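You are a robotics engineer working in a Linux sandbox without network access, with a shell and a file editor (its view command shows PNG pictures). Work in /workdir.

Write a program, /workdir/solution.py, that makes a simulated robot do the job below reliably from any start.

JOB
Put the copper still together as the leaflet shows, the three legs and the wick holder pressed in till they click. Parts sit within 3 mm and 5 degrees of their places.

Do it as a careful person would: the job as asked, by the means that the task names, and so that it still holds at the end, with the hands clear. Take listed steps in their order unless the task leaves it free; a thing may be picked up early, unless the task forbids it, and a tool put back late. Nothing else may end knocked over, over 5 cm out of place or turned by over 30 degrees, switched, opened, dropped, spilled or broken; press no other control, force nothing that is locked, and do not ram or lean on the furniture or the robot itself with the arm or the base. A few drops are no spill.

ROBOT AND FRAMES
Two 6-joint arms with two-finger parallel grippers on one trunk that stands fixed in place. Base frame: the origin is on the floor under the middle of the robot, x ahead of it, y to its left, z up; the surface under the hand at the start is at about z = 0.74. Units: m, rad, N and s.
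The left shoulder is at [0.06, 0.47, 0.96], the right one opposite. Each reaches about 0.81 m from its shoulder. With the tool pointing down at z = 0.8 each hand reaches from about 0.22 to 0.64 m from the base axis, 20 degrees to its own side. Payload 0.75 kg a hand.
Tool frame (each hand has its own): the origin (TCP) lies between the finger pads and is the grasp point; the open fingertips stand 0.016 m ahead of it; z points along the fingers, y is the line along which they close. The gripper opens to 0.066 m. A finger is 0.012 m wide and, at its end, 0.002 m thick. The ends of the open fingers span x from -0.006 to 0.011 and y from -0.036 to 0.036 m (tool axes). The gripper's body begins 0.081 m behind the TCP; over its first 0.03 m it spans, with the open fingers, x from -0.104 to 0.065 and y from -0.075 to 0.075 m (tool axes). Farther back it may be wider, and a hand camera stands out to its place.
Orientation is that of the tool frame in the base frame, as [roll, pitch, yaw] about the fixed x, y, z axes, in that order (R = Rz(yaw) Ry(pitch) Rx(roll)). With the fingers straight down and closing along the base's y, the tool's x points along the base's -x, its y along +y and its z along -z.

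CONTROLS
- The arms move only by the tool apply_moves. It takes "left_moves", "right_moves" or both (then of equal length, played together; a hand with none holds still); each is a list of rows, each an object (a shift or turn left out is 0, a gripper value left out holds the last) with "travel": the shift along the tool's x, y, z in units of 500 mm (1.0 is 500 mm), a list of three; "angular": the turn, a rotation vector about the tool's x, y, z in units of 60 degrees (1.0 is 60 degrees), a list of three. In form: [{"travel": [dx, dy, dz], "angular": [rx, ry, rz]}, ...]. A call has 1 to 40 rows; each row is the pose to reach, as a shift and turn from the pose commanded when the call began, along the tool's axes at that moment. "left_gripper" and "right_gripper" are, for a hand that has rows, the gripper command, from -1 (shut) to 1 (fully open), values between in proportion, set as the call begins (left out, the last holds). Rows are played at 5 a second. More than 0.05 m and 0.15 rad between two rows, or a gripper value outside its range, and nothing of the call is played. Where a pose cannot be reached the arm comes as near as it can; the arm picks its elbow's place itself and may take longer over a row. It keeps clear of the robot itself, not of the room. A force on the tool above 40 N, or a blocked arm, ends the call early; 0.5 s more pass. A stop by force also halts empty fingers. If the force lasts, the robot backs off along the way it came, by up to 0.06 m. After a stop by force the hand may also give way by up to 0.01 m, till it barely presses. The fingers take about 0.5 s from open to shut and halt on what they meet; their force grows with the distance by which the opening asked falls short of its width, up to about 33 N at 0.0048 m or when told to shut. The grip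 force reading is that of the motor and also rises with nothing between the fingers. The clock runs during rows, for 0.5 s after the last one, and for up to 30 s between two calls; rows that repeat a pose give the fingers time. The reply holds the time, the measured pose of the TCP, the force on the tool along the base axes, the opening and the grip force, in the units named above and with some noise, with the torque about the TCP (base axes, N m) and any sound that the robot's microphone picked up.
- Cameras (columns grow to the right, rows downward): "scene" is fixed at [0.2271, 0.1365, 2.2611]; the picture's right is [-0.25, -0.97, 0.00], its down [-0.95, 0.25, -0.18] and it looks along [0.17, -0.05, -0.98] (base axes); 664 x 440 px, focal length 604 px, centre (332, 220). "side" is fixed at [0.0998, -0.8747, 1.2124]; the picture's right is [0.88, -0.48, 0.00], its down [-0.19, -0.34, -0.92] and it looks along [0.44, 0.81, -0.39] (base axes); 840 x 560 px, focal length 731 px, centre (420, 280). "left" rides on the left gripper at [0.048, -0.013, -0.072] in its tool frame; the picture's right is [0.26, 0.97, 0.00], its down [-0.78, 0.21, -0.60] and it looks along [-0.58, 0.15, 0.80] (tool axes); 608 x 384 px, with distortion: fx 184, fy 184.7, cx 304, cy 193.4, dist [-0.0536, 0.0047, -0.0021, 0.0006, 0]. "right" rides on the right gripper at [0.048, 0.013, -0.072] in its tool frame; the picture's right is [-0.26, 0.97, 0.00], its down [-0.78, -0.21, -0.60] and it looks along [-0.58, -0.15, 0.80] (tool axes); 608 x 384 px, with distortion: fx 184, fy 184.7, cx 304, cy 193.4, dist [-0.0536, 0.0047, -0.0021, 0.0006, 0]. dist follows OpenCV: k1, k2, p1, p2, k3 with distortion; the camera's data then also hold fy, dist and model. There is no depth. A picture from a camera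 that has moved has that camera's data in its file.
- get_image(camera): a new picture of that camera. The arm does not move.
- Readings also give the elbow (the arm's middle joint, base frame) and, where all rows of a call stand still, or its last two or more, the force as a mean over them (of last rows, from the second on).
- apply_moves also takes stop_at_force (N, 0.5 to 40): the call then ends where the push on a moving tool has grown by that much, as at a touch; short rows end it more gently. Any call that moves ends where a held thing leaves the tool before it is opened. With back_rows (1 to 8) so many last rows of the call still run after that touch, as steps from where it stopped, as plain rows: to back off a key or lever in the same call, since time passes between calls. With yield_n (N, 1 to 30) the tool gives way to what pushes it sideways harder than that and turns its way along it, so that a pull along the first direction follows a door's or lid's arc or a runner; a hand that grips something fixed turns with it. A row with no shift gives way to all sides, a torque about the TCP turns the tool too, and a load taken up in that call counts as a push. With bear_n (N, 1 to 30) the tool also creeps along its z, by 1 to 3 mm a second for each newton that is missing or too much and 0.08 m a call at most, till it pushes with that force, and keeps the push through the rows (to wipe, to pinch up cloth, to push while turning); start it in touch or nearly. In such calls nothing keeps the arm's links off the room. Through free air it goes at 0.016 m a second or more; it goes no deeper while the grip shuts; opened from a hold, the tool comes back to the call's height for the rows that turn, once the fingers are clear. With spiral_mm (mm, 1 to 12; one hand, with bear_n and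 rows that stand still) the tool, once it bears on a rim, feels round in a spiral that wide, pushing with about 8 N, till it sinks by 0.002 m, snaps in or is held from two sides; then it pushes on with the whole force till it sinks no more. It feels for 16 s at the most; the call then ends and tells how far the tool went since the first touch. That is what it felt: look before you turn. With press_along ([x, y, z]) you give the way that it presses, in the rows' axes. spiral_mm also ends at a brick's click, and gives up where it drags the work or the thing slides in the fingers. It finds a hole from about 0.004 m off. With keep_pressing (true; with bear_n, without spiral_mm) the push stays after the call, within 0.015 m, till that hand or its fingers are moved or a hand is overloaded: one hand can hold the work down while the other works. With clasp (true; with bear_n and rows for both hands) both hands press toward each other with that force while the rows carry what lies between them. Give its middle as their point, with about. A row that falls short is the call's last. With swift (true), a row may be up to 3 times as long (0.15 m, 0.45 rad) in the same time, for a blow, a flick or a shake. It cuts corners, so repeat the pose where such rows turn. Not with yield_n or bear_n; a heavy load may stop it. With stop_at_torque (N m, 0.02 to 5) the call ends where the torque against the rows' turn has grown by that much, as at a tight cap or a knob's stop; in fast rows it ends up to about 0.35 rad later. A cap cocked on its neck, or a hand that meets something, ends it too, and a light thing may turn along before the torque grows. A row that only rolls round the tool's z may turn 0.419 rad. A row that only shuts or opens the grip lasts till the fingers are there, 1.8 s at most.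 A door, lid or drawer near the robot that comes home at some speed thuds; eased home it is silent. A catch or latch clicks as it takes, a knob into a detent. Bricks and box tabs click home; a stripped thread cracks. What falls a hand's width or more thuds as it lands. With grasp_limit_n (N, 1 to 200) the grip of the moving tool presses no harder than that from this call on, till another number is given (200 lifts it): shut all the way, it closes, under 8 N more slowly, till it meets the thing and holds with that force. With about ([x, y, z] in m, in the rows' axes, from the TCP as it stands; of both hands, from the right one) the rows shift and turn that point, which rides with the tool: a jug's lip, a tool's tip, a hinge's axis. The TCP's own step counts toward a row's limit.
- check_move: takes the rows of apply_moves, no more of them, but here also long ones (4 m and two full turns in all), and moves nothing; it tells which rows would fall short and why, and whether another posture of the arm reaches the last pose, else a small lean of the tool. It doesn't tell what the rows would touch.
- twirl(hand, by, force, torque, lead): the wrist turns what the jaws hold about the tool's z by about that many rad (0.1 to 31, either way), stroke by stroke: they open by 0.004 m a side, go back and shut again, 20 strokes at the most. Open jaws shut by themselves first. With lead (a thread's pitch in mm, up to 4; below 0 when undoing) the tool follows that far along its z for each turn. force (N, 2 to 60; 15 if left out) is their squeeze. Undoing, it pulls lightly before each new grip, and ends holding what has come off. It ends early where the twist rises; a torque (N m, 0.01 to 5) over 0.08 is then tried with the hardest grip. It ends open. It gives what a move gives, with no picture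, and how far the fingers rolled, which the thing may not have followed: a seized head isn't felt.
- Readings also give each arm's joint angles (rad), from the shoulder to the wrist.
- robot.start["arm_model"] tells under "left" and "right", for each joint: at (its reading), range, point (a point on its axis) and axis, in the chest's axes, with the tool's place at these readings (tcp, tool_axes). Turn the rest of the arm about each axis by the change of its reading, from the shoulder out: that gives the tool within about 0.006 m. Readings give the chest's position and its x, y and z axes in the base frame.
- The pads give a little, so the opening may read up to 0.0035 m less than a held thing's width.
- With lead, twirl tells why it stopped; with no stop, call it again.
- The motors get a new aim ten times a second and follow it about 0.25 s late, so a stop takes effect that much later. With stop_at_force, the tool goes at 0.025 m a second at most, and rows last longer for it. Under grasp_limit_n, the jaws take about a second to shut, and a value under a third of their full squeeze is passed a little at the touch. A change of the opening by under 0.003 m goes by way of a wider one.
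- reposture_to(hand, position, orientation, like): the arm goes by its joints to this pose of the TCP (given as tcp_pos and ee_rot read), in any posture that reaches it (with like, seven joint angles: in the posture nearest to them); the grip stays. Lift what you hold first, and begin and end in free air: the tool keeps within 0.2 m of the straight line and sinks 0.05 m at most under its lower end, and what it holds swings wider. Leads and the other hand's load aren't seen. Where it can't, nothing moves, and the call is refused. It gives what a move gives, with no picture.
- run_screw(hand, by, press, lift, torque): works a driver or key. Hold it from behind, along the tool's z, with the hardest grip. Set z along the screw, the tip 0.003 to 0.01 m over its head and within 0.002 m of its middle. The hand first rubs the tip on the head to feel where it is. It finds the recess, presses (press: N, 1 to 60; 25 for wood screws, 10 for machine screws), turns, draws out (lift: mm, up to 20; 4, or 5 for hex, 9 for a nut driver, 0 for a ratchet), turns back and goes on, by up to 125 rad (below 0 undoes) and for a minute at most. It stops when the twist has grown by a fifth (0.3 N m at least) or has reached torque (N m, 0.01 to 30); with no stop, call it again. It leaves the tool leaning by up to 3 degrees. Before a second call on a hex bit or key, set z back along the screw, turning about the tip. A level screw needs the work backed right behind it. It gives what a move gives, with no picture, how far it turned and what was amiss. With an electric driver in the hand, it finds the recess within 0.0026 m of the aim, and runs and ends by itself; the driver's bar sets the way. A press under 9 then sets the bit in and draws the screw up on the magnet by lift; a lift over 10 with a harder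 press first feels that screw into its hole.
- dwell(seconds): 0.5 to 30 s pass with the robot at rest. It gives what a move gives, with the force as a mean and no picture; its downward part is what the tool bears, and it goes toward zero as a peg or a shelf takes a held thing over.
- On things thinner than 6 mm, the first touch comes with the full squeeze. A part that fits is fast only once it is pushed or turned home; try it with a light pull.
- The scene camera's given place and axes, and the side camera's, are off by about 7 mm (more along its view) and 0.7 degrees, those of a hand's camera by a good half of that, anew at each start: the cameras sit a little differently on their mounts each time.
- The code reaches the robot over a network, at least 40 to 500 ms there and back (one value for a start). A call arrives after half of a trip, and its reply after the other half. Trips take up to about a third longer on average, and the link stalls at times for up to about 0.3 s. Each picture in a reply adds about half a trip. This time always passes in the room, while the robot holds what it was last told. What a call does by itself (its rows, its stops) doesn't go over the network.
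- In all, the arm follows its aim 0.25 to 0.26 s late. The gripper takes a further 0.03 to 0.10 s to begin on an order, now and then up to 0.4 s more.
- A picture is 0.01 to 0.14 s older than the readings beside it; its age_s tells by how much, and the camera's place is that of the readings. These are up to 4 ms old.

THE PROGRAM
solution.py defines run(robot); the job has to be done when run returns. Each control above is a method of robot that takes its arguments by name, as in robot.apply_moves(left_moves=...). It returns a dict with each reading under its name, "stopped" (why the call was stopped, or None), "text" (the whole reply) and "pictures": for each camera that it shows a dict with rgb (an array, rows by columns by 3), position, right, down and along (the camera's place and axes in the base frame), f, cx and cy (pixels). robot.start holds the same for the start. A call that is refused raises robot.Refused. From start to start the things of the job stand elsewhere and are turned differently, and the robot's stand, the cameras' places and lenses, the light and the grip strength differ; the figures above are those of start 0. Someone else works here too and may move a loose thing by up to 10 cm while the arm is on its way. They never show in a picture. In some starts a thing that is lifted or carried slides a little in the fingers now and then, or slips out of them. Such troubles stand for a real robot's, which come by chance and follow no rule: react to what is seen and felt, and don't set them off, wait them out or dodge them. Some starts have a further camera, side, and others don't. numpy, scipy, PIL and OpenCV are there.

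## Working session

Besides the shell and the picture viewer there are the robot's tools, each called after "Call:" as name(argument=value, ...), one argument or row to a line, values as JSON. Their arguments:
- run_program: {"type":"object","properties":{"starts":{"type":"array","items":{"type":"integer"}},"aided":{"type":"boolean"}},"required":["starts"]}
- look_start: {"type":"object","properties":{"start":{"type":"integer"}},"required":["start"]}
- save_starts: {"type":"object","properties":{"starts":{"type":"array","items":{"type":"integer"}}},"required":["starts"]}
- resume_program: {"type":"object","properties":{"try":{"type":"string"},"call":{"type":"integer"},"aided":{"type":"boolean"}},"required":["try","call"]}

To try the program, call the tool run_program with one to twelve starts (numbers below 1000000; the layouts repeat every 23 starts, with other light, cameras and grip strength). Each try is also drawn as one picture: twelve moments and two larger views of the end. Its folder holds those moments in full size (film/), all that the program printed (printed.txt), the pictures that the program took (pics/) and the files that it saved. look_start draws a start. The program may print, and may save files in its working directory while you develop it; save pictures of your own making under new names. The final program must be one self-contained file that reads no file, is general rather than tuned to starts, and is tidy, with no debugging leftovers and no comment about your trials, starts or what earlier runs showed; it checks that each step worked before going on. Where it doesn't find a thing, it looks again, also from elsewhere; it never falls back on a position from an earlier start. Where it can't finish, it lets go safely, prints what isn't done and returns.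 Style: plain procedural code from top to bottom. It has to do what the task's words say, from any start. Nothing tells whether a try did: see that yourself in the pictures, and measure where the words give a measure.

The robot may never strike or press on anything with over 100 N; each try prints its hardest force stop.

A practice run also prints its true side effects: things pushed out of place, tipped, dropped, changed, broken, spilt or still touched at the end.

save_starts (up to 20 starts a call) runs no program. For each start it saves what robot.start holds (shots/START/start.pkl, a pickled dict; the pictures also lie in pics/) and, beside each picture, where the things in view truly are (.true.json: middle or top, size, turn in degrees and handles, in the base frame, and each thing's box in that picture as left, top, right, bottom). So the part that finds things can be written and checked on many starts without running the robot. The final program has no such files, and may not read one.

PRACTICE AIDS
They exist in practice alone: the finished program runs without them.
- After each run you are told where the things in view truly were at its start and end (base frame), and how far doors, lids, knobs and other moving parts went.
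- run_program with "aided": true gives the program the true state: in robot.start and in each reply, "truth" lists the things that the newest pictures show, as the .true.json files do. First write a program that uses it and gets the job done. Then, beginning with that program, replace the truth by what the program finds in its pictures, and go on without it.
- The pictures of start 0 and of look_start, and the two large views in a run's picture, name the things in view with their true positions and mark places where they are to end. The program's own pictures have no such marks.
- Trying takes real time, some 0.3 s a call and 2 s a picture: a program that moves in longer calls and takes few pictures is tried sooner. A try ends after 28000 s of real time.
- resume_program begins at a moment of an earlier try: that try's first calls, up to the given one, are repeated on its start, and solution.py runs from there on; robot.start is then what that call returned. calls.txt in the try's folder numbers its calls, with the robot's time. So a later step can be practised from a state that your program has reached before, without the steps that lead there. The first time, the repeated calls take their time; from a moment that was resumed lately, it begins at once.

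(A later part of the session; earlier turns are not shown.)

```bash
cd /workdir; cat src/a_geom.py src/b_shapes.py
```

```text
import cv2
import numpy as np
from scipy.linalg import block_diag
from scipy.ndimage import gaussian_filter
from scipy.spatial import ConvexHull

MM, DEG = 0.001, np.pi / 180
TABLE = 0.74
EYE = np.eye(4)
X, Y, Z = np.eye(3)


# ---------------------------------------------------------------- poses

def unit(v):
    return v / (np.linalg.norm(v, axis=-1, keepdims=True) + 1e-12)


def cross(a, b):
    return np.stack([a[..., 1] * b[..., 2] - a[..., 2] * b[..., 1], a[..., 2] * b[..., 0] - a[..., 0] * b[..., 2],
                     a[..., 0] * b[..., 1] - a[..., 1] * b[..., 0]], -1)


def rot(w):
    return cv2.Rodrigues(np.asarray(w, float))[0]


def rotvec(R):
    w = np.array([R[2, 1] - R[1, 2], R[0, 2] - R[2, 0], R[1, 0] - R[0, 1]]) / 2
    return w if R.trace() > 2.9999 else cv2.Rodrigues(np.ascontiguousarray(R))[0][:, 0]


def frame(p=(0, 0, 0), R=None):
    T = np.eye(4)
    T[:3, 3] = p
    if R is not None:
        T[:3, :3] = R
    return T


def inv(T):
    return frame(-T[:3, :3].T @ T[:3, 3], T[:3, :3].T)


def apply(T, P):
    if T.ndim == 2 or np.ndim(P) == 1:
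        return np.asarray(P) @ T[..., :3, :3].swapaxes(-1, -2) + T[..., :3, 3]
    return P @ T[..., :3, :3].swapaxes(-1, -2) + T[..., None, :3, 3]


def turn_about(point, w):
    R = rot(w)
    return frame(point - R @ point, R)


def screw(twist):
    """The rigid motion of a twist (shift of the origin, turn)."""
    v, w = twist[:3], twist[3:]
    a = max(np.linalg.norm(w), 1e-4)
    wv = cross(w, v)
    return frame(v + (1 - np.cos(a)) / a ** 2 * wv + (a - np.sin(a)) / a ** 3 * cross(w, wv), rot(w))


def twist_of(T):
    return np.r_[T[:3, 3], rotvec(T[:3, :3])]


def adjoint(T):
    """Takes twists from a frame's own axes and origin to those of its parent."""
    A = np.zeros((6, 6))
    A[:3, :3] = A[3:, 3:] = T[:3, :3]
    A[:3, 3:] = cross(T[:3, 3], T[:3, :3].T).T
    return A


def about(axis, a):
    """Frames turned by the angles a about the x, y or z axis (0, 1 or 2)."""
    T = np.zeros(np.shape(a) + (4, 4)) + EYE
    i, j = (axis + 1) % 3, (axis + 2) % 3
    T[..., i, i] = T[..., j, j] = np.cos(a)
    T[..., j, i], T[..., i, j] = np.sin(a), -np.sin(a)
    return T


def blend(A, B, u):
    """The pose a fraction u of the straight way from A to B."""
    return frame(A[:3, 3] + u * (B - A)[:3, 3], rot(u * rotvec(B[:3, :3] @ A[:3, :3].T)) @ A[:3, :3])


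def angle(a, b):
    return np.arctan2(np.linalg.norm(cross(a, b), axis=-1), np.sum(a * b, axis=-1))


def swing(a, b):
    """The shortest turn that takes direction a to direction b."""
    axis = cross(a, b)
    if np.linalg.norm(axis) < 1e-9:
        axis = cross(a, X if abs(a[0]) < 0.9 else Y)
    return rot(unit(axis) * angle(a, b))


def heading(v):
    return np.arctan2(v[..., 1], v[..., 0])


def level(a):
    return np.stack([np.cos(a), np.sin(a), np.zeros_like(a, float)], -1)


def wrap(a):
    return (a + np.pi) % (2 * np.pi) - np.pi


def at(x=0.0, y=0.0, z=0.0, yaw=0.0):
    """A frame from millimetres and degrees."""
    return frame(np.array([x, y, z]) * MM, rot(Z * np.radians(yaw)))


# ---------------------------------------------------------------- solids

COPPER, BRASS, GREEN, STEEL, WHITE, BROWN, WALNUT, PINE, PAPER, DARK, NOTHING = range(11)


def lathe(rows, place=EYE, drawn=True):
    """A turned solid. Rows are (radius, height[, material from this crease on]) in mm, anticlockwise round its section."""
    P = np.array([row[:2] for row in rows], float) * MM
    stuff = []
    for row in rows:
        stuff.append(row[2] if len(row) > 2 else stuff[-1])
    stuff = np.array(stuff)
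    step = np.roll(P, -1, 0) - P
    normal = unit(np.c_[step[:, 1], -step[:, 0]])
    crease = (np.sum(normal * np.roll(normal, 1, 0), 1) < 0.8) | np.array([len(row) > 2 for row in rows])
    middle = np.array([0, 0, (P[:, 1].min() + P[:, 1].max()) / 2])
    return dict(kind='lathe', P=P, step=step, normal=normal, crease=crease, stuff=stuff, place=place, drawn=drawn,
                face=np.flatnonzero(2 * P[:, 0] + step[:, 0] > 0), hides=True,
                middle=apply(place, middle), radius=np.hypot(P[:, 0], P[:, 1] - middle[2]).max())


def tube(a, b, radius, stuff):
    a, b = np.array(a, float), np.array(b, float)
    length = np.linalg.norm(b - a)
    solid = lathe([(0, 0, stuff), (radius, 0), (radius, length), (0, length)], frame(a * MM, swing(Z, unit(b - a))))
    solid['crease'][:] = False
    solid['ends'] = False
    return solid


def hull(points, stuff, drawn=True, hides=True):
    """A convex solid from its corners in mm."""
    P = np.array(points, float) * MM
    H = ConvexHull(P)
    lines = []
    for i, corners in enumerate(H.simplices):
        for k, j in enumerate(H.neighbors[i]):
            if j > i and H.equations[i, :3] @ H.equations[j, :3] < 0.99999:
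                lines.append([*P[np.delete(corners, k)], H.equations[i, :3], H.equations[j, :3]])
    middle = (P.min(0) + P.max(0)) / 2
    return dict(kind='hull', P=P, planes=np.unique(H.equations.round(7), axis=0), lines=np.array(lines), stuff=stuff,
                corners=P[H.simplices], place=EYE, drawn=drawn, hides=hides, middle=middle, radius=np.linalg.norm(P - middle, axis=1).max())


def block(xs, ys, zs, stuff, **more):
    return hull([(x, y, z) for x in xs for y in ys for z in zs], stuff, **more)


def mark(points, normal=Z):
    """A line drawn on a flat face, such as the mouth of a hole."""
    P = np.array(points, float) * MM
    lines = np.array([[a, b, normal, normal] for a, b in zip(P, P[1:])])
    return dict(kind='mark', P=P, lines=lines, place=EYE, drawn=True, hides=False, middle=P.mean(0),
                radius=np.linalg.norm(P - P.mean(0), axis=1).max())


def mouth(x, y, z, radius):
    solid = lathe([(radius, z, DARK), (radius + 0.01, z), (radius, z + 0.01)], at(x, y))
    solid.update(hides=False, crease=np.array([True, False, False]), ends=False, face=np.array([], int))
    return solid


def pierce(solid, origin, rays):
    """Distance along each ray to the solid, and the material there (solid's own frame)."""
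    if solid['kind'] == 'hull':
        planes = solid['planes']
        rate = rays @ planes[:, :3].T + 1e-12
        t = -(planes[:, :3] @ origin + planes[:, 3]) / rate
        near = np.where(rate < 0, t, -np.inf).max(1)
        far = np.where(rate > 0, t, np.inf).min(1)
        return np.where((near < far) & (near > 0), near, np.inf), np.full(len(rays), solid['stuff'])
    k = solid['face']
    P, step, (nr, nz) = solid['P'][k], solid['step'][k], solid['normal'][k].T
    c = nr * P[:, 0] + nz * (P[:, 1] - origin[2])
    flat, dot, dz = rays[:, :1] ** 2 + rays[:, 1:2] ** 2, rays[:, :2] @ origin[:2, None], rays[:, 2:]
    home = origin[:2] @ origin[:2]
    A = nr ** 2 * flat - (nz * dz) ** 2 + 1e-14
    B = nr ** 2 * dot + nz * c * dz
    root = B ** 2 - A * (nr ** 2 * home - c ** 2)
    t = (-B - np.sign(nr) * np.sqrt(np.maximum(root, 0))) / A
    r = np.sqrt(np.maximum(home + t * (2 * dot + t * flat), 0)) - P[:, 0]
    z = origin[2] + t * dz - P[:, 1]
    along = (r * step[:, 0] + z * step[:, 1]) / np.sum(step ** 2, 1)
    t = np.where((root > -1e-12) & (t > 0) & (np.abs(along - 0.5) <= 0.5) & (np.abs(r * nr + z * nz) < 1e-5), t, np.inf)
    return t.min(1), solid['stuff'][k][t.argmin(1)]


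def distance(solid, P):
    """How far points lie outside a solid (solid's own frame); below zero inside it."""
    if solid['kind'] == 'hull':
        return np.max(P @ solid['planes'][:, :3].T + solid['planes'][:, 3], 1)
    k = solid['face']
    off = np.c_[np.hypot(P[:, 0], P[:, 1]), P[:, 2]][:, None] - solid['P'][k]
    step = solid['step'][k]
    along = np.clip(np.sum(off * step, 2) / np.sum(step ** 2, 1), 0, 1)
    gap = np.sqrt(np.min(np.sum((off - along[..., None] * step) ** 2, 2), 1))
    u = off[..., 1] / (step[:, 1] + 1e-12)
    within = np.sum((u >= 0) & (u < 1) & (off[..., 0] < u * step[:, 0]), 1) % 2 == 1
    return np.where(within, -gap, gap)


def skin(solids, spacing):
    """Points spread over the surface of some solids."""
    points = []
    for solid in solids:
        if solid['kind'] == 'hull':
            points.append(solid['P'])
            for a, b, c in solid['corners']:
                u = np.linspace(0, 1, 2 + int(max(np.linalg.norm(b - a), np.linalg.norm(c - a)) / spacing))[:, None]
                v = np.linspace(0, 1, 2 + int(np.linalg.norm(c - b) / spacing))[:, None, None]
                points.append((a + u * (b - a + v * (c - b))).reshape(-1, 3))
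        elif solid['hides']:
            k, u = spread(np.round(np.linalg.norm(solid['step'], axis=1) / spacing).astype(int))
            rings = np.vstack([solid['P'], solid['P'][k] + u[:, None] * solid['step'][k]])
            k, u = spread(np.ceil(2 * np.pi * rings[:, 0] / spacing + 0.1).astype(int))
            points.append(apply(solid['place'], level(2 * np.pi * u) * rings[k, :1] + Z * rings[k, 1:]))
    points = np.vstack(points)
    return points[np.unique(np.round(points / spacing * 1.1) @ [1, 1e3, 1e6], return_index=True)[1]]


def cast(bodies, origin, rays):
    """For each ray: distance, material and index of the first body that it meets. A body is (solids, pose)."""
    depth, stuff, which = np.full(len(rays), np.inf), np.full(len(rays), NOTHING), np.full(len(rays), -1)
    for i, (solids, T) in enumerate(bodies):
        o, d = (origin - T[:3, 3]) @ T[:3, :3], rays @ T[:3, :3]
        for solid in solids:
            if not solid['hides']:
                continue
            to = solid['middle'] - o
            gap = to @ to - solid['radius'] ** 2
            near = np.flatnonzero(d @ to > np.sqrt(gap)) if gap > 0 else np.arange(len(d))
            if len(near):
                S = solid['place']
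                t, s = pierce(solid, (o - S[:3, 3]) @ S[:3, :3], d[near] @ S[:3, :3])
                first = t < depth[near]
                depth[near[first]], stuff[near[first]], which[near[first]] = t[first], s[first], i
    return depth, stuff, which


def spread(counts):
    """For runs of the given lengths: the run of each sample and its fraction along that run."""
    run = np.repeat(np.arange(len(counts)), counts)
    return run, (np.arange(len(run)) - (np.cumsum(counts) - counts)[run] + 0.5) / counts[run]


def outline(solid, eye, spacing):
    """Points on the creases and outlines that face an eye (solid's own frame), their tangents and which are outlines."""
    if solid['kind'] != 'lathe':
        a, b, n1, n2 = solid['lines'].transpose(1, 0, 2)
        f1, f2 = np.sum(n1 * (eye - a), 1) > 0, np.sum(n2 * (eye - a), 1) > 0
        sharp = (np.sum(n1 * n2, 1) < 0.8) | (solid['kind'] == 'mark')
        keep = (f1 != f2) | (f1 & sharp)
        a, b, rim = a[keep], b[keep], (f1 != f2)[keep]
        run, u = spread(np.round(np.linalg.norm(b - a, axis=1) / spacing).astype(int))
        return a[run] + u[:, None] * (b - a)[run], unit(b - a)[run], rim[run]
    P, step, (nr, nz) = solid['P'], solid['step'], solid['normal'].T
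    out, toward = np.hypot(eye[0], eye[1]) + 1e-9, heading(eye)
    lean = nz * (eye[2] - P[:, 1]) - nr * P[:, 0]
    k, u = spread(np.where(P[:, 0] > 0, np.maximum(8, np.round(2 * np.pi * P[:, 0] / spacing)), 0).astype(int))
    phi = 2 * np.pi * u
    f1, f2 = (nr[j] * out * np.cos(phi) + lean[j] > 0 for j in (k, k - 1))
    convex = (np.roll(nr, 1) * nz - np.roll(nz, 1) * nr)[k] > 0
    rim = (f1 != f2) & convex & solid.get('ends', True)
    keep = rim | (solid['crease'][k] & ((f1 & f2) | (len(solid['face']) == 0)))
    k, phi, rim = k[keep], phi[keep] + toward, rim[keep]
    c, s = np.cos(phi), np.sin(phi)
    points, tangents = [np.c_[P[k, 0] * c, P[k, 0] * s, P[k, 1]]], [np.c_[-s, c, 0 * c]]
    sides = np.array([j for j in solid['face'] if nr[j] > 0.05 and abs(lean[j]) < nr[j] * out], int)
    j, u = spread(np.round(np.linalg.norm(step[sides], axis=1) / spacing + 0.1).astype(int))
    j = sides[j]
    for sign in (1, -1):
        phi = toward + sign * np.arccos(-lean[j] / (nr[j] * out))
        c, s, (r, z) = np.cos(phi), np.sin(phi), (P[j] + u[:, None] * step[j]).T
        points.append(np.c_[r * c, r * s, z])
        tangents.append(unit(np.c_[step[j, 0] * c, step[j, 0] * s, step[j, 1]]))
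    return np.vstack(points), np.vstack(tangents), np.r_[rim, np.ones(2 * len(j), bool)]


# ---------------------------------------------------------------- the kit, in mm

def square(x, y, half, zs, stuff):
    return block((x - half, x + half), (y - half, y + half), zs, stuff)


def finger(side):
    """One finger in the tool's frame with the grip shut; its inner face slopes away from the tip."""
    def face(x, z, off=0.0):
        return x, side * (0.2 + 0.093 * (16 - z) + off), z

    tip = [face(8.8, 16), face(-1.4, 16)]
    back = [face(8.8, 16, 1), (18.5, side * 20.1, -30)]
    root = [(x, side * y, z) for x, z in ((20, -40), (25, -44), (27.5, -50), (26.5, -57), (20, -85), (-22, -85), (-24, -55))
            for y in (6, 26)]
    return [hull(tip + back + [face(-1.4, 16, 1), face(19.5, -38), face(-24.3, -50), (19.5, side * 23, -38),
                               (-24.3, side * 26, -50), face(-24, -60), face(20, -60)], DARK, drawn=False),
            hull(root, DARK, drawn=False),
            mark([face(19.5, -38), *tip, face(-24.3, -50)], -side * Y),
            mark([face(10.7, -42), face(2.6, -2.1), face(-15.2, -53)], -side * Y), mark(back, X)]


POT_AXIS, COOLER_AXIS, BASE_TOP = np.array([-65.0, -4.0]), np.array([80.0, -4.0]), 22.2
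LEG_HOLES = 44 * level(np.radians([90, 210, 330]))[:, :2]
LEGS = ('first leg', 'second leg', 'third leg')
LEG = [lathe([(0, 0, STEEL), (4.5, 0), (5.5, 1), (5.5, 12.2, GREEN), (8, 12.2), (8, 78), (3.9, 78, STEEL), (3.9, 85.5),
              (2.5, 87), (0, 87)])]
SOLIDS = {
    'base': [block((-135, 135), (-66, 66), (0, BASE_TOP), WALNUT), mouth(*POT_AXIS, BASE_TOP, 24.5),
             mouth(*COOLER_AXIS, BASE_TOP, 18.6), *[mouth(*POT_AXIS + hole, BASE_TOP, 5.9) for hole in LEG_HOLES],
             square(80, 48, 7.9, (BASE_TOP, 141.3), BRASS), square(80, 48, 4.9, (141.3, 174), BRASS),
             mark([(x, y, BASE_TOP) for x, y in ((-18, -59.2), (52, -59.2), (52, -44.7), (-18, -44.7), (-18, -59.2))])],
    'left tray': [block((-125, 125), (-160, 160), (0, 8), PINE), block((-108, 108), (108, 141.6), (8, 21.8), PINE),
                  mouth(38.2, 125, 21.8, 6.4), mouth(86, 125, 21.8, 3.4),
                  *[block((-111, -1), (y - 2.8, y + 2.8), (8, 16.5), PINE) for y in (-115, -65)]],
    'right tray': [block((-125, 125), (-160, 160), (0, 8), PINE), square(-71.8, 130, 13.8, (8, 49), PINE),
                   square(73.2, 130, 13.8, (8, 21.6), PINE), square(88.1, 50, 21.9, (8, 19.7), PINE),
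                   square(80.1, -60, 17.9, (8, 23.9), PINE)],
    'leaflet': [hull([(x, y + k, z) for x in (-214, 214) for y, z in ((0, 3), (153, 260)) for k in (0, 3)], PAPER),
                block((-212, 212), (4, 193), (0, 3), PAPER),
                hull([(x, y, z) for x in (-130, 130) for y, z in ((8, 0), (135, 210), (170, 0))], PAPER, drawn=False)],
    'burner': [lathe([(0, 0, STEEL), (23, 0), (24, 1), (24, 26), (22, 28.4, STEEL), (11, 32.2), (11, 38), (6.3, 38),
                      (6.3, 26), (0, 26)])],
    'wick holder': [lathe([(0, 0, BRASS), (5, 0), (6, 1), (6, 8.2), (11.8, 8.2), (11.8, 17), (4, 17), (4, 20),
                           (3.4, 20, WHITE), (3.4, 27), (2.4, 28), (0, 28)])],
    **{leg: LEG for leg in LEGS},
    'ring': [lathe([(33, 0, GREEN), (54, 0), (54, 5), (33, 5)]), *[mouth(*hole, 5, 4.5) for hole in LEG_HOLES]],
    'pot': [lathe([(0, 0, COPPER), (30.9, 0), (30.9, 4.3), (39.1, 11), (41.5, 20), (41.7, 29), (40.5, 37), (37, 45),
                   (29.3, 53.5), (28.4, 54, BRASS), (28.4, 70), (26, 70), (26, 55, COPPER), (38, 29), (30, 5), (0, 5)])],
    'grid': [lathe([(0, 0, STEEL), (25, 0), (25, 1.7), (3.3, 1.7), (3.3, 14.8), (7, 14.8), (7, 25), (6, 26), (0, 26)])],
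    'column': [lathe([(23, 0, BRASS), (24.8, 0), (25.6, 0.8), (25.6, 9.5, COPPER), (28.4, 9.5), (28.4, 46), (26.5, 46),
                      (26.5, 11.5, BRASS), (23, 9.5)])],
    'onion head': [lathe([(0, 0, BRASS), (24.6, 0), (25.4, 0.8), (25.4, 10.4, COPPER), (29, 10.5), (30.5, 14), (30.9, 20),
                          (28.9, 26), (23.6, 32), (12.9, 37.5), (9.5, 42.1, BRASS), (9.5, 53), (7.2, 53),
                          (5.1, 51.5), (5.1, 40), (0, 40)])],
    'bottle': [lathe([(0, 0, BROWN), (17, 0), (18, 1), (18, 36), (17.2, 41.5), (8.8, 48.8), (8.8, 60), (6, 60), (6, 45),
                      (0, 45)])],
    'funnel': [lathe([(0, 0, WHITE), (4.3, 0), (4.3, 13.8), (8.4, 14), (19, 27.2), (19, 36), (16.7, 36), (16.7, 28.2),
                      (0, 15)])],
    'bracket': [lathe([(29.8, 0, GREEN), (36, 0), (36, 7.6), (29.8, 7.6)]), square(0, 52, 10.9, (0, 30), GREEN),
                block((-7, 7), (33, 43), (0, 7.6), GREEN, drawn=False),
                mark([(5.2 * a, 52 + 5.2 * b, 30) for a, b in ((1, 1), (1, -1), (-1, -1), (-1, 1), (1, 1))])],
    'cooling pot': [lathe([(0, 0, COPPER), (3.5, 0), (3.5, 9.8), (25.5, 9.8), (28.7, 11.8), (28.7, 44.3, BRASS), (33, 44.3),
                           (33, 47.5), (28.7, 47.5, COPPER), (28.7, 78), (27.5, 78), (27.5, 11.8), (0, 11.8)])],
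    'coil': [lathe([(21, 0.4, COPPER), (22, 0.4), (24, 1.4), (25, 3.4), (25, 49.5), (24, 51.5), (22, 52.5), (20, 51.5),
                    (19, 49.5), (19, 3)]),
             lathe([(0, 68, COPPER), (4, 68, BRASS), (9.5, 72.1), (9.5, 88), (7.2, 88), (5.2, 86.5), (5.2, 74), (0, 74)])],
    'pipe': [lathe([(0, 26, BRASS), (4.5, 26), (4.5, 35), (8.1, 35), (8.1, 37.2), (7.3, 37.2, COPPER), (7.3, 69.8),
                    (4.1, 69.8), (4.1, 58), (0, 58)], at(-72.5)),
             lathe([(0, 0, BRASS), (4.5, 0), (4.5, 9.7), (8.1, 9.7), (8.1, 12), (6.2, 12, COPPER), (6.2, 19), (5.7, 21),
                    (5.7, 29.7), (0, 29.7)], at(72.5)),
             tube((-68.5, 0, 48.2), (-27, 0, 50.8), 5.7, COPPER), tube((-27, 0, 50.8), (68, 0, 34.7), 5.7, COPPER),
             tube((68, 0, 34.7), (72.5, 0, 29.7), 5.7, COPPER)],
    'thermometer': [lathe([(0, 0, STEEL), (2.5, 0), (2.5, 13.9), (15, 13.9), (15, 23, WHITE), (0, 23)])],
}
FURNITURE = ('left tray', 'right tray', 'leaflet')
PARTS = [name for name in SOLIDS if name != 'base' and name not in FURNITURE]
ROUND = [name for name in PARTS if name not in ('ring', 'bracket', 'pipe')]
SKIN = {name: skin(solids, 0.003 if name in PARTS else 0.004) for name, solids in SOLIDS.items()}
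MIDDLE = {name: Z * (P[:, 2].min() + P[:, 2].max()) / 2 for name, P in SKIN.items()}
MIDDLE['base'] = Z * BASE_TOP * MM
SIZE = {name: np.linalg.norm(P - MIDDLE[name], axis=1).max() for name, P in SKIN.items()}

HOLDERS = {'ring': [('left tray', at(-56, -90, 16.5, yaw)) for yaw in range(0, 120, 15)], 'pipe': [('right tray', at(0.7, 130, 11.7))],
           **{leg: [('left tray', at(x, 125, 9.6))] for leg, x in zip(LEGS, (-5, -47, -89))}}
SWATCHES = {COPPER: '954616 853209 ae642e 601803 430a01 b85020', BRASS: '814908 612901 9e711b 814e17 b28a41 a58018',
            GREEN: '6c8c6d 61977e 8c9e80 474427 394128 2c4234', STEEL: 'fdfefa afa89b aeb4b5 ae9d81 7a6e5d 716e67',
            WHITE: 'fefef9 e5dbcb aea391 908e83 98a2a1 d0d4d4', BROWN: '3f1e15 512214 38130b 543126 6e5247 281412',
            WALNUT: 'b0834f a8743c 865325 bc9866 d1ad8c 704828', PINE: 'f7f2c8 dac59a b69f70 fefff0 90764b 968f6c',
            PAPER: 'c5bba9 a79981 c8cdc9 897154 f0e4d4 807c70'}

FINGERS = {side: finger(side) for side in (1, -1)}
GRIPPER = [block((-28, 28), (-72, 72), (-112, -81), DARK, drawn=False), block((-25, 26), (-60, 60), (-81, -68.5), DARK, drawn=False),
           block((-104, -28), (-28, 28), (-140, -81), DARK, drawn=False), block((-36, 36), (-36, 36), (-215, -112), DARK, drawn=False)]
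HOUSING = [block((25, 66), (-36, 36), (-112, -62), DARK)]
LIMB = [block((-35, 35), (-35, 35), (0, 300), DARK, drawn=False)]
TRUNK = [block((60, 168), (-620, 620), (830, 835), DARK), *[lathe([(0, 990, DARK), (80, 990), (0, 1000)], at(60, y)) for y in (470, -470)]]
```

```bash
cd /workdir; cat src/c_model.py src/d_fit.py
```

```text
# ---------------------------------------------------------------- the arm's geometry

HANDS = ('left', 'right')
SHOULDER = {'left': frame((0.06, 0.47, 0.96)), 'right': frame((0.06, -0.47, 0.96))}
UPPER_ARM, FOREARM, WRIST_TO_TCP = np.array([0.0595, 0, 0.3]), 0.3, 0.1998
LOWEST, HIGHEST = np.array([-2.9, -1.6, 0.5, -2.9, 0.2, -2.9]), np.array([2.9, 1.17, 2.9, 2.9, 2.12, 2.9])


def links(q):
    """Frames of the upper arm, forearm and tool, seen from the shoulder."""
    upper = about(2, q[..., 0]) @ about(1, q[..., 1])
    fore = upper @ frame(UPPER_ARM) @ about(1, q[..., 2])
    wrist = fore @ frame(Z * FOREARM) @ about(2, q[..., 3]) @ about(1, q[..., 4]) @ about(2, q[..., 5])
    return upper, fore, wrist @ frame(Z * WRIST_TO_TCP)


def joints_for(T):
    """Joint angles for tool poses seen from the shoulder, elbow up; not a number where out of reach."""
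    wrist = T[..., :3, 3] - WRIST_TO_TCP * T[..., :3, 2]
    out, up, upper = np.hypot(wrist[..., 0], wrist[..., 1]), wrist[..., 2], np.linalg.norm(UPPER_ARM)
    crook = np.arctan2(UPPER_ARM[0], UPPER_ARM[2])
    cosine = (out ** 2 + up ** 2 - upper ** 2 - FOREARM ** 2) / (2 * upper * FOREARM)
    bend = np.arccos(np.where(np.abs(cosine) < 1, cosine, np.nan))
    lift = np.arctan2(out, up) - np.arctan2(FOREARM * np.sin(bend), upper + FOREARM * np.cos(bend))
    M = about(1, -lift - bend) @ about(2, -heading(wrist)) @ T
    return np.stack([heading(wrist), lift - crook, bend + crook, np.arctan2(M[..., 1, 2], M[..., 0, 2]),
                     np.arccos(np.clip(M[..., 2, 2], -1, 1)), np.arctan2(M[..., 2, 1], -M[..., 2, 0])], -1)


def joint_twists(q):
    """The twist that each joint gives the tool, as columns, in the shoulder's frame."""
    upper, fore, tool = links(q)
    wrist = apply(fore, Z * FOREARM)
    axes = np.array([Z, upper[:3, 1], upper[:3, 1], fore[:3, 2], (fore @ about(2, q[3]))[:3, 1], tool[:3, 2]])
    return np.c_[cross(np.array([0 * Z, 0 * Z, fore[:3, 3], wrist, wrist, wrist]), axes), axes].T


# ---------------------------------------------------------------- what is believed
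# Every thing, camera and arm has a pose in its parent's frame and six entries in one shared covariance.
# An arm is a chain: root, joints (with their offsets), flange, and the hand itself, whose pose is a passing error.

POSE, PARENT, SLOT = {}, {}, {}
COV = np.zeros((6 * 38, 6 * 38))
JOINTS, OPENING = {}, {}


def enter(name, T, shifts, turns, parent=None):
    """Takes a thing into the model afresh, this uncertain (mm, degrees) along and about its own axes."""
    k = SLOT.setdefault(name, slice(6 * len(SLOT), 6 * len(SLOT) + 6))
    POSE[name], PARENT[name] = T, parent
    COV[k, :] = COV[:, k] = 0
    doubt(name, shifts, turns)


def doubt(name, shifts, turns):
    sigma = np.r_[np.ones(3) * shifts * MM, np.ones(3) * turns * DEG * [1, 1, name not in ROUND]]
    spreads = adjoint(frame(MIDDLE.get(name, 0))) * sigma
    COV[SLOT[name], SLOT[name]] += spreads @ spreads.T


def forget(name):
    POSE.pop(name, None)
    PARENT.pop(name, None)


def loosen(hand, way):
    """A hand's passing error fades, and a new one comes, as its joints go that far (rad)."""
    keep, k = np.exp(-way / 0.5), SLOT[hand]
    POSE[hand] = screw(keep * twist_of(POSE[hand]))
    COV[k, :] *= keep
    COV[:, k] *= keep
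    doubt(hand, 0.4 * np.sqrt(1.02 - keep ** 2), 0.09 * np.sqrt(1.05 - keep ** 2))


def world(name, joints=None):
    if name is None:
        return EYE
    T = POSE[name]
    if T.ndim == 1:
        T = links((joints or JOINTS)[name.split()[0]] + T)[2]
    return world(PARENT[name], joints) @ T


def centre(name):
    return apply(world(name), MIDDLE[name])


def basis(name, joints=None):
    """How the errors of the model move a thing: a twist in the world for each of them."""
    if name is None:
        return np.zeros((6, len(COV)))
    B = basis(PARENT[name], joints)
    if POSE[name].ndim == 1:
        B[:, SLOT[name]] = adjoint(world(PARENT[name])) @ joint_twists((joints or JOINTS)[name.split()[0]] + POSE[name])
    else:
        B[:, SLOT[name]] = adjoint(world(name, joints))
    return B


def correct(x):
    for name, T in POSE.items():
        POSE[name] = T + x[SLOT[name]] if T.ndim == 1 else T @ screw(x[SLOT[name]])


def hand_over(name, parent):
    """Lets a thing ride with another parent from now on."""
    T, F = world(name), np.eye(len(COV))
    F[SLOT[name]] = adjoint(inv(T)) @ (basis(name) - basis(parent))
    COV[:] = F @ COV @ F.T
    POSE[name], PARENT[name] = inv(world(parent)) @ T, parent


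def rides_with(name, parent):
    return name is not None and (name == parent or rides_with(PARENT[name], parent))


def held(hand):
    return next((name for name in PARTS if PARENT.get(name) == hand), None)


def tool_at(hand, q):
    return POSE[hand + ' root'] @ links(q + POSE[hand + ' joints'])[2] @ POSE[hand + ' flange'] @ POSE[hand]


def reach(hand, T):
    """The joint readings that truly put the tool at these poses."""
    return joints_for(inv(POSE[hand + ' root']) @ T @ inv(POSE[hand + ' flange'] @ POSE[hand])) - POSE[hand + ' joints']


def allowed(q):
    return np.all((q > LOWEST) & (q < HIGHEST), -1)


def other(hand):
    return HANDS[hand == 'left']


def things():
    return [name for name in POSE if name in SOLIDS]


def arm_bodies(hand, joints, opening):
    tool, (upper, fore, _) = world(hand, joints), POSE[hand + ' root'] @ np.array(links(joints[hand]))
    return {hand + ' finger': (FINGERS[1], tool @ frame(Y * opening / 2)), hand + ' thumb': (FINGERS[-1], tool @ frame(-Y * opening / 2)),
            hand + ' gripper': (GRIPPER, tool), hand + ' forearm': (LIMB, fore),
            hand + ' upper arm': (LIMB, upper @ frame(R=swing(Z, unit(UPPER_ARM))))}


def scenery(view):
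    """All known bodies as they stood when a picture was taken."""
    bodies = {name: (SOLIDS[name], world(name, view['joints'])) for name in things()}
    for hand in HANDS:
        bodies.update(arm_bodies(hand, view['joints'], view['opening'][hand]))
    return bodies


# ---------------------------------------------------------------- pictures

def camera_pose(picture):
    u, _, vt = np.linalg.svd(np.array([picture['right'], picture['down'], picture['along']], float).T)
    return frame(picture['position'], u @ vt)


def colour_bins(rgb):
    """The cell of each colour in a grid of two hues and brightness."""
    r, g, b = np.moveaxis(np.log(np.float32(rgb) + 12), -1, 0)
    cells = np.arcsinh(2.4 * (r - g)) / 0.12 + 8.5, np.arcsinh(2.1 * (g - b)) / 0.15 + 5.5, g / 0.3 - 7.8
    return np.ravel_multi_index([c.astype(np.int16) for c in cells], COLOUR_GRID, mode='clip').astype(np.int16)


def colour_shares(bins, blur):
    counts = np.bincount(bins.ravel(), minlength=np.prod(COLOUR_GRID)).reshape(COLOUR_GRID)
    return gaussian_filter(counts / bins.size, blur).ravel()


COLOUR_GRID = (28, 22, 12)
SHADES = np.array([colour_shares(colour_bins([list(bytes.fromhex(c)) for c in SWATCHES[stuff].split()]), 1.3) for stuff in SWATCHES])


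def make_view(camera, picture):
    return dict(eye=camera + ' eye', joints=dict(JOINTS), opening=dict(OPENING), rgb=np.asarray(picture['rgb'], np.uint8),
                f=np.array([picture['f'], picture.get('fy', picture['f'])]), c=np.array([picture['cx'], picture['cy']]) - 0.5,
                dist=np.array(picture.get('dist', np.zeros(5)), float), size=np.array(np.shape(picture['rgb'])[1::-1]))


def posed(view):
    """The view with its camera where the model now has it, its tones, and how each colour speaks for each material."""
    if 'tones' not in view:
        mix = np.array([[1 / 3, 1 / 3, 1 / 3], [1.3, -1.3, 0], [0, 0.8, -0.8]])
        view['tones'] = cv2.GaussianBlur(cv2.transform(view['rgb'].astype(np.float32), mix), (0, 0), 0.6)
        view['bins'] = colour_bins(view['rgb'])
        view['odds'] = np.zeros((NOTHING + 1, SHADES.shape[1]), np.float32)
        view['odds'][:len(SHADES)] = np.clip(np.log((SHADES + 3e-5) / (colour_shares(view['bins'], 0.8) + 1e-4)) / 3, -0.7, 1)
    return dict(view, T=world(view['eye'], view['joints']))


def project(view, P):
    P = apply(inv(view['T']), P)
    depth = np.maximum(P[..., 2], 1e-3)
    x, y = P[..., 0] / depth, P[..., 1] / depth
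    k1, k2, p1, p2, k3 = view['dist']
    r = np.minimum(x * x + y * y, 9)
    grow = 1 + r * (k1 + r * (k2 + r * k3))
    return np.stack([x * grow + 2 * p1 * x * y + p2 * (r + 2 * x * x),
                     y * grow + p1 * (r + 2 * y * y) + 2 * p2 * x * y], -1) * view['f'] + view['c']


def inside(view, uv, margin=3):
    return np.all((uv > margin) & (uv < view['size'] - 1 - margin), axis=-1)


def sample(image, uv):
    uv, how = uv.astype(np.float32), cv2.INTER_LINEAR if image.ndim == 3 else cv2.INTER_NEAREST
    return cv2.remap(image, uv[..., 0], uv[..., 1], how, borderMode=cv2.BORDER_REPLICATE)


def edges_of(body, eye, spacing):
    """A body's creases and outlines as seen from an eye: points, and the way across the edge at each."""
    solids, T = body
    points, tangents = [np.zeros((0, 3))], [np.zeros((0, 3))]
    for solid in solids:
        if solid['drawn']:
            S = T @ solid['place']
            p, t, _ = outline(solid, apply(inv(S), eye), spacing * max(np.linalg.norm(apply(T, solid['middle']) - eye), 0.06))
            points.append(apply(S, p))
            tangents.append(t @ S[:3, :3].T)
    P = np.vstack(points)
    side = cross(unit(P - eye), np.vstack(tangents))
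    keep = np.linalg.norm(side, axis=1) > 0.25
    return P[keep], unit(side[keep])


def unhidden(bodies, eye, P, side, owner, pixel):
    """Which edge points an eye really sees, with pixels that wide (rad)."""
    ray, far = unit(P - eye), np.linalg.norm(P - eye, axis=1)
    rays = unit(np.vstack([ray - 0.8 * pixel * side, ray + 0.8 * pixel * side]))
    depth, _, which = (a.reshape(2, -1) for a in cast(bodies, eye, rays))
    slack = 0.3 * MM + far * pixel
    return (depth.max(0) > far - slack) & np.any(which == owner, 0) & ~np.any((which != owner) & (depth < far - 3 * slack), 0)


def edges_in(view, bodies, names, spacing):
    """The edges of the named bodies that a view should show: points, pixels, normals in the picture and owners."""
    eye, pixel, order = view['T'][:3, 3], 1 / view['f'][0], list(bodies)
    found = [edges_of(bodies[name], eye, spacing * pixel) for name in names]
    owner = np.repeat([order.index(name) for name in names], [len(P) for P, _ in found])
    P, side = (np.vstack(a) for a in zip(*found))
    uv = project(view, P)
    keep = np.flatnonzero(inside(view, uv) & (unit(P - eye) @ view['T'][:3, 2] > 0.3))
    keep = keep[unhidden(bodies.values(), eye, P[keep], side[keep], owner[keep], pixel)]
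    P, uv = P[keep], uv[keep]
    along = unit(project(view, P + 1e-4 * cross(side[keep], unit(P - eye))) - uv)
    return P, uv, along[:, ::-1] * [-1, 1], np.array(order)[owner[keep]]


def edge_peaks(view, uv, normal, width):
    """Across each edge sample, the places and strengths of the picture's edges."""
    step = 0.5 if width < 7 else 1.0
    offsets = np.arange(-width - 2 * step, width + 2.1 * step, step)
    normal = normal[:, None]
    line = uv[:, None] + offsets[:, None] * normal
    before, on, after = (sample(view['tones'], line + k * normal[..., ::-1] * [-1, 1]) for k in (-1.2, 0, 1.2))
    mean = (before + on + after) / 3
    across = np.sum((mean[:, 2:] - mean[:, :-2]) ** 2, -1) / (2 * step) ** 2
    skew = np.sum((after - before)[:, 1:-1] ** 2, -1) / 2.4 ** 2
    g = np.sqrt(across)
    a, b, c = g[:, :-2], g[:, 1:-1], g[:, 2:]
    strength = np.where((b > a) & (b >= c), (across / (across + 6 * skew + 30))[:, 1:-1], 0)
    place = offsets[2:-2] + step * np.clip((c - a) / (2 * (2 * b - a - c) + 1e-6), -0.5, 0.5)
    best = np.argsort(-strength, 1)[:, :5]
    return np.take_along_axis(place, best, 1), np.take_along_axis(strength, best, 1)


def in_sight(view, bodies, name):
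    """Whether a body may be in a view, and large enough there to be of use."""
    if name not in SOLIDS:
        return view['eye'].split()[0] == name.split()[0]
    to = apply(bodies[name][1], MIDDLE[name]) - view['T'][:3, 3]
    far = np.linalg.norm(to)
    half = np.arctan(np.linalg.norm(view['size'] / view['f']) / 2) + 0.1
    return SIZE[name] / far * view['f'][0] > 5 and angle(to, view['T'][:3, 2]) < half + np.arcsin(min(1, SIZE[name] / far))


def fit(views, names, widths=(6, 3), x=None):
    """Finds the errors of the model that lay the named bodies' edges on the edges in the pictures. Changes nothing."""
    x = np.zeros(len(COV)) if x is None else x
    kept, result = dict(POSE), dict(x=0 * x, score=-np.inf, count={}, match={}, pairs=[])
    for width in widths:
        correct(x)
        pairs, rows, twists, peaks = [], [], [], []
        for view in map(posed, views):
            bodies = scenery(view)
            seen = [name for name in names if in_sight(view, bodies, name)]
            if not seen:
                continue
            P, uv, normal, owner = edges_in(view, bodies, seen, 2.5 if width < 7 else 4)
            if len(P) == 0:
                continue
            slope = np.stack([np.sum((project(view, P + 1e-5 * e) - uv) * normal, 1) for e in np.eye(3)], 1) * 1e5
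            place, strength = edge_peaks(view, uv, normal, width)
            eye = basis(view['eye'], view['joints'])
            for name in np.unique(owner):
                k = owner == name
                pairs.append((str(name), view['eye'], int(k.sum())))
                rows.append(np.c_[slope[k], cross(P[k], slope[k])])
                twists.append(basis(name if name in SOLIDS else name.split()[0], view['joints']) - eye)
                peaks.append((place[k], strength[k]))
        POSE.update(kept)
        if not pairs:
            return result
        counts = np.array([count for _, _, count in pairs])
        first, pair = np.cumsum(counts) - counts, np.repeat(np.arange(len(pairs)), counts)
        G, B = np.vstack(rows), np.vstack(twists)
        place, strength = (np.vstack(a) for a in zip(*peaks))
        S, before = B @ COV @ B.T, B @ x
        place = place + np.sum(G * before.reshape(-1, 6)[pair], 1)[:, None]
        # Neighbouring samples err together, so each body counts as only so many of them.
        worth = (1 / (4 + counts / 30))[pair]
        y = before
        for sigma in np.geomspace(width / 2.2, max(0.55, width / 6), 8):
            like = strength * np.exp(-0.5 * ((place - np.sum(G * y.reshape(-1, 6)[pair], 1)[:, None]) / sigma) ** 2)
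            share = like / (like.sum(1, keepdims=True) + 0.15) * (worth / sigma ** 2)[:, None]
            H = block_diag(*np.add.reduceat(G[:, :, None] * (G * share.sum(1)[:, None])[:, None], first))
            g = np.add.reduceat(G * np.sum(share * place, 1)[:, None], first).ravel()
            pull = np.linalg.solve(np.eye(len(S)) + H @ S, g)
            y = y + 1.3 * (S @ pull - y)
        x = COV @ B.T @ pull
    hit = np.max(strength * np.exp(-0.5 * ((place - np.sum(G * (S @ pull).reshape(-1, 6)[pair], 1)[:, None]) / 0.8) ** 2), 1)
    owner = np.array([name for name, _, _ in pairs])[pair]
    return dict(x=x, B=B, S=S, H=H, g=g, pairs=pairs, hits=np.add.reduceat(hit, first) / counts,
                count={str(name): int(np.sum(owner == name)) for name in np.unique(owner)},
                match={str(name): float(hit[owner == name].mean()) for name in np.unique(owner)},
                score=float(np.sum(worth * np.log((hit + 0.15) / 0.35)) - pull @ S @ pull / 2))


def best_fit(views, names, tries, widths):
    """The best of several fits, begun at errors drawn from the model's own uncertainty."""
    values, vectors = np.linalg.eigh(COV)
    draws = np.random.default_rng(0).normal(size=(tries, len(COV))) * np.sqrt(np.maximum(values, 0)) @ vectors.T
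    draws[0] = 0
    return max((fit(views, names, widths, x) for x in draws), key=lambda result: result['score'])


def accept(result, least=0.25):
    """Takes a fit into the model, leaving out the bodies whose edges were not found."""
    if result['pairs']:
        use = np.repeat([hit > least and count > 7 for hit, (_, _, count) in zip(result['hits'], result['pairs'])], 6)
        H, gain = result['H'] * use, COV @ result['B'].T
        solve = np.linalg.inv(np.eye(len(H)) + H @ result['S'])
        correct(gain @ solve @ (result['g'] * use))
        COV[:] -= gain @ solve @ H @ gain.T
        COV[:] = (COV + COV.T) / 2
    return result
```

```bash
cd /workdir; cat src/e_find.py
```

```text
# ---------------------------------------------------------------- searching pictures for a thing
# A picture is unrolled round the plumb line through its camera. A thing then looks the same all along a row,
# so one template for each row and attitude scores every place on the table.

BENCH = np.stack(np.meshgrid(np.arange(0.22, 0.86, 0.0035), np.arange(-0.68, 0.68, 0.0035)), -1).reshape(-1, 2)
DIRECTIONS, EDGE_POINTS, COLOUR_POINTS = 8, 48, 16
TEMPLATES = {}


def unroll(view, masks):
    """A view's evidence for edges of each direction and for each material, by angle from the plumb line and bearing."""
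    view = posed(view)
    eye, step = view['T'][:3, 3], 1 / view['f'][0]
    widest = min(1.2, np.arctan((np.linalg.norm(BENCH - eye[:2], axis=1).max() + 0.1) / (eye[2] - TABLE)))
    rows, columns = 4 * int(widest / step / 4), 4 * int(np.pi / 2 * 0.75 * np.sin(widest) / step)
    down, bearing = np.arange(-2, rows + 4, 4)[:, None, None] * step, np.arange(-2.5, columns + 4, 4) * 2 * np.pi / columns
    rays = np.sin(down) * level(bearing) - np.cos(down) * Z
    bodies = [body for name, body in scenery(view).items() if name not in SOLIDS or name in masks]
    hidden = np.isfinite(cast(bodies, eye, rays.reshape(-1, 3))[0]).reshape(rays.shape[:2]) | (rays @ view['T'][:3, 2] < 0.35)
    grid = cv2.resize(np.dstack([project(view, eye + rays), hidden]).astype(np.float32), None, fx=4, fy=4)[4:-4, 4:-4]
    shown = inside(view, grid[..., :2]) & (grid[..., 2] == 0)
    tones = sample(view['tones'], grid)
    a = cv2.Sobel(tones, -1, 0, 1, scale=1 / 8)
    b = cv2.Sobel(tones, -1, 1, 0) * np.float32(step * columns / 16 / np.pi / np.sin((np.arange(rows) + 0.5) * step))[:, None, None]
    aa, ab, bb = (np.einsum('ijk,ijk->ij', u, v) for u, v in ((a, a), (a, b), (b, b)))
    edges = []
    for turn in np.arange(DIRECTIONS) * np.pi / DIRECTIONS:
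        c, s = np.float32([np.cos(turn), np.sin(turn)])
        across = c * c * aa + 2 * c * s * ab + s * s * bb
        edges.append(cv2.dilate(across / (across + 6 * (aa + bb - across) + 25), np.ones((3, 3))))
    clutter = 0.3 + 0.6 * cv2.blur(sum(edges) / DIRECTIONS, (15, 15))
    bins, maps = sample(view['bins'], grid), np.zeros((2, DIRECTIONS + NOTHING + 1, rows + 1, columns), np.int8)
    for k in range(DIRECTIONS + len(SHADES)):
        layer = 60 * (np.log((edges[k] + 0.12) / clutter) if k < DIRECTIONS else view['odds'][k - DIRECTIONS][bins]) * shown
        maps[0, k, :-1], maps[1, k, :-1] = np.tile(layer[:, ::2], 2), np.tile(layer[:, 1::2], 2)
    return dict(eye=eye, step=step, columns=columns, shown=shown, maps=np.lib.stride_tricks.sliding_window_view(maps, columns // 2, 3))


def template(name, tilt, yaw, down, far):
    """Edge points and coloured points about a thing's middle, as seen from that angle off the plumb line along +x."""
    key = (name, round(tilt, 2), round(yaw, 2), round(down, 2), round(far, 2))
    if key not in TEMPLATES:
        body = SOLIDS[name], about(2, yaw) @ about(0, tilt) @ frame(-MIDDLE[name])
        eye = far * (np.cos(down) * Z - np.sin(down) * X)
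        P, side = edges_of(body, eye, SIZE[name] / 14 / far)
        keep = np.flatnonzero(unhidden([body], eye, P, side, 0, 1.2 * MM / far))
        length = len(keep) * SIZE[name] / 14
        keep = keep[np.linspace(0, len(keep) - 1, EDGE_POINTS).astype(int)]
        k = np.arange(120) + 0.5
        spots = SIZE[name] * np.sqrt(k / 120)[:, None] * level(k * 2.4) @ swing(Z, unit(eye)).T
        depth, stuff, _ = cast([body], eye, unit(spots - eye))
        hit = np.flatnonzero(np.isfinite(depth))
        hit = hit[np.linspace(0, 0.9 * (len(hit) - 1), COLOUR_POINTS).astype(int)]
        TEMPLATES[key] = np.vstack([P[keep], eye + unit(spots - eye)[hit] * depth[hit, None]]), side[keep], stuff[hit], length
    return TEMPLATES[key]


def add_scores(scores, name, sheet, tilt, places):
    """Adds one view's evidence for a thing with its middle at each place, for each of its turns about the upright."""
    step, columns, turns, to = sheet['step'], sheet['columns'], len(scores), places - sheet['eye']
    row = np.round(np.arctan2(np.hypot(to[:, 0], to[:, 1]), -to[:, 2]) / (2 * step)).astype(int)
    column = np.round(heading(to) / (4 * np.pi) * columns).astype(int) % (columns // 2)
    last = len(sheet['shown'])
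    seen = np.flatnonzero((2 * row < last) & sheet['shown'][np.minimum(2 * row, last - 1), 2 * column])
    if len(seen) == 0:
        return
    rows, index = np.unique(row[seen], return_inverse=True)
    down = rows * 2 * step
    far = -np.mean(to[seen, 2]) / np.cos(down)
    sights, sight = np.unique(np.c_[np.round(down / 0.17) * 0.17, 2 ** np.round(np.log2(far))], axis=0, return_inverse=True)
    middles = (far[:, None] * (np.sin(down)[:, None] * X - np.cos(down)[:, None] * Z))[:, None]
    ahead = np.round(heading(to[seen]) / (2 * np.pi) * turns).astype(int)
    for turn in range(turns):
        yaw = 2 * np.pi * turn / turns
        near = round(yaw / np.pi * 6) * np.pi / 6
        P, side, stuff, length = (np.array(a)[sight] for a in zip(*[template(name, tilt, near, *s) for s in sights]))
        R = rot(Z * (yaw - near))
        P, side = unit(P @ R.T + middles), side @ R.T
        round_way = level(heading(P[:, :EDGE_POINTS]) + np.pi / 2)
        across = np.arctan2(np.sum(side * round_way, 2), np.sum(side * cross(P[:, :EDGE_POINTS], round_way), 2))
        layer = np.c_[np.round(across / np.pi * DIRECTIONS).astype(int) % DIRECTIONS, DIRECTIONS + stuff]
        shift = np.round(heading(P) / (2 * np.pi) * columns).astype(int) % columns
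        found = sheet['maps'][shift % 2, layer, np.minimum(np.arccos(-P[..., 2]) / step, last).astype(int), shift // 2]
        total = found[:, :EDGE_POINTS].sum(1, np.int16) + found[:, EDGE_POINTS:].sum(1, np.int16) * (EDGE_POINTS // COLOUR_POINTS)
        count = length / far / step / 2.5
        scores[(turn + ahead) % turns, seen] += total[index, column[seen]] * (count / (4 + count / 30) / 60 / EDGE_POINTS)[index]


def ground(xy):
    """The height of the table, or of the tray or base that lies there."""
    height = np.full(np.shape(xy)[:-1], TABLE)
    for name in ('left tray', 'right tray', 'base'):
        if name in POSE:
            corner, T = SOLIDS[name][0]['P'].max(0), world(name)
            height[np.all(np.abs((xy - T[:2, 3]) @ T[:2, :2]) < corner[:2], -1)] = TABLE + corner[2]
    return height


def rest_height(name, tilt):
    """How high a thing's middle is when it rests on a flat face with that tilt."""
    return -np.min((SKIN[name] - MIDDLE[name]) @ about(0, tilt)[2, :3])


def other_rests(name):
    """The tilts at which a part can lie, from the sides of its section's hull."""
    if name not in ROUND:
        return {'bracket': [np.pi], 'pipe': [np.pi / 2, -np.pi / 2]}.get(name, [])
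    section = np.vstack([solid['P'] for solid in SOLIDS[name]])
    section = section[ConvexHull(section).vertices]
    sides = np.roll(section, -1, 0) - section
    tilts = []
    for side in sides[np.argsort(-np.linalg.norm(sides, axis=1))]:
        if np.linalg.norm(side) > 6 * MM and heading(side) > 0.5 and all(abs(heading(side) - t) > 0.3 for t in tilts):
            tilts.append(heading(side))
    return tilts


def proposals(name, sheets, tilt, spots, count):
    """The likeliest poses of a thing with that tilt, among some spots on the bench."""
    floor = np.full(len(spots), TABLE) if name not in PARTS else ground(spots)
    places = np.c_[spots, floor + (rest_height(name, tilt) if name in PARTS else MIDDLE[name][2])]
    swept = SIZE[name] * (np.sin(tilt) if name in ROUND else 1)
    turns = max(1, int(2 * np.pi * swept / (0.008 if name in PARTS else 0.011)))
    scores = np.zeros((turns, len(places)), np.float32)
    for sheet in sheets:
        add_scores(scores, name, sheet, tilt, places)
    best, found = scores.max(0), []
    for _ in range(count):
        k = best.argmax()
        yaw = 2 * np.pi * scores[:, k].argmax() / turns
        found.append((float(best[k]), frame(places[k]) @ about(2, yaw) @ about(0, tilt) @ frame(-MIDDLE[name])))
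        best[np.linalg.norm(spots - spots[k], axis=1) < 0.02] = -np.inf
    return found


def colour_evidence(views, name):
    """How far the colours in the views speak for a thing at its pose in the model."""
    total = 0.0
    for view in map(posed, views):
        bodies, eye = scenery(view), view['T'][:3, 3]
        if in_sight(view, bodies, name):
            P = apply(bodies[name][1], SKIN[name][::max(1, len(SKIN[name]) // 80)] * 0.9 + MIDDLE[name] * 0.1)
            uv, rays = project(view, P), unit(P - eye)
            depth, stuff, _ = cast([bodies.pop(name)], eye, rays)
            beyond, behind, _ = cast(bodies.values(), eye, rays)
            seen = (depth < beyond) & inside(view, uv) & (rays @ view['T'][:3, 2] > 0.3)
            odds = view['odds'][:, sample(view['bins'], uv[None])[0]]
            gain = np.choose(stuff, odds) - np.maximum(np.choose(behind, odds), 0)
            count = 3 * seen.mean() * SIZE[name] / np.linalg.norm(P[0] - eye) * view['f'][0]
            total += gain[seen].sum() / max(1, seen.sum()) * count / (4 + count / 30)
    return total


def try_pose(name, T, views):
    """Fits a thing to the views from a guess. Gives the evidence for it, the share of its edges found and its pose."""
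    enter(name, T, *((4, 6) if name in PARTS else ((5, 5, 0.2), (0.05, 0.05, 2))))
    result = fit(views, [name], (7, 4, 3))
    POSE[name] = T = T @ screw(result['x'][SLOT[name]])
    evidence = result['score'] + colour_evidence(views, name)
    forget(name)
    return evidence, result['match'].get(name, 0), T


def vacant(name, spots):
    """The spots where a thing could be without cutting into a known one."""
    for known in things() if name in PARTS else ():
        P = apply(inv(world(known)), np.c_[spots, ground(spots) + 0.012])
        if known in ROUND:
            girth = 0.02 if known in LEGS else 0.6 * (SIZE[known] + min(SIZE[name], 0.03))
            spots = spots[np.linalg.norm(P - MIDDLE[known], axis=1) > girth]
        elif known == 'base':
            spots = spots[distance(square(80, 48, 7.9, (0, 174), BRASS), P) > 0.012]
    return spots


def search(name, views, sheets, spots, thorough=False):
    """Looks for a thing among some spots, upright and in every way it can lean or lie. Gives the best of try_pose."""
    forget(name)
    spots, guesses = vacant(name, spots), []
    if len(spots):
        found = proposals(name, sheets, 0, spots, 4)
        near = np.any([np.linalg.norm(spots - apply(T, MIDDLE[name])[:2], axis=1) < 0.02 for _, T in found], 0)
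        for tilt in [0.28] * (name in ROUND) + other_rests(name):
            found += proposals(name, sheets, tilt, spots if thorough else spots[near], 3)
        found.sort(key=lambda proposal: -proposal[0])
        for score, T in found:
            rivals = sum(np.linalg.norm(apply(T, MIDDLE[name]) - apply(G, MIDDLE[name])) < 0.025 for G in guesses)
            if score > 0.55 * found[0][0] and len(guesses) < 7 and (rivals < 2 or T[2, 2] > 0.999):
                guesses.append(T)
    return max((try_pose(name, T, views) for T in guesses), key=lambda trial: trial[0], default=(0, 0, None))


def recognise(name, views, sheets, spots, guesses=(), enough=15):
    """Takes a thing into the model where the views show it, trying some guesses first. Gives the likeliest pose."""
    best = max((try_pose(name, T, views) for T in guesses), key=lambda trial: trial[0], default=(0, 0, None))
    for thorough in (False, True):
        if best[0] < 25 or best[1] < 0.45:
            best = max(best, search(name, views, sheets, spots, thorough), key=lambda trial: trial[0])
    trace('recognise', name, round(best[0]), round(best[1], 2))
    if best[0] > enough and best[1] > 0.33:
        enter(name, best[2], *((2, 3) if name in PARTS else ((3, 3, 0.2), (0.05, 0.05, 1))))
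        accept(fit(views, [name], (3,)))
    return best[2]
```

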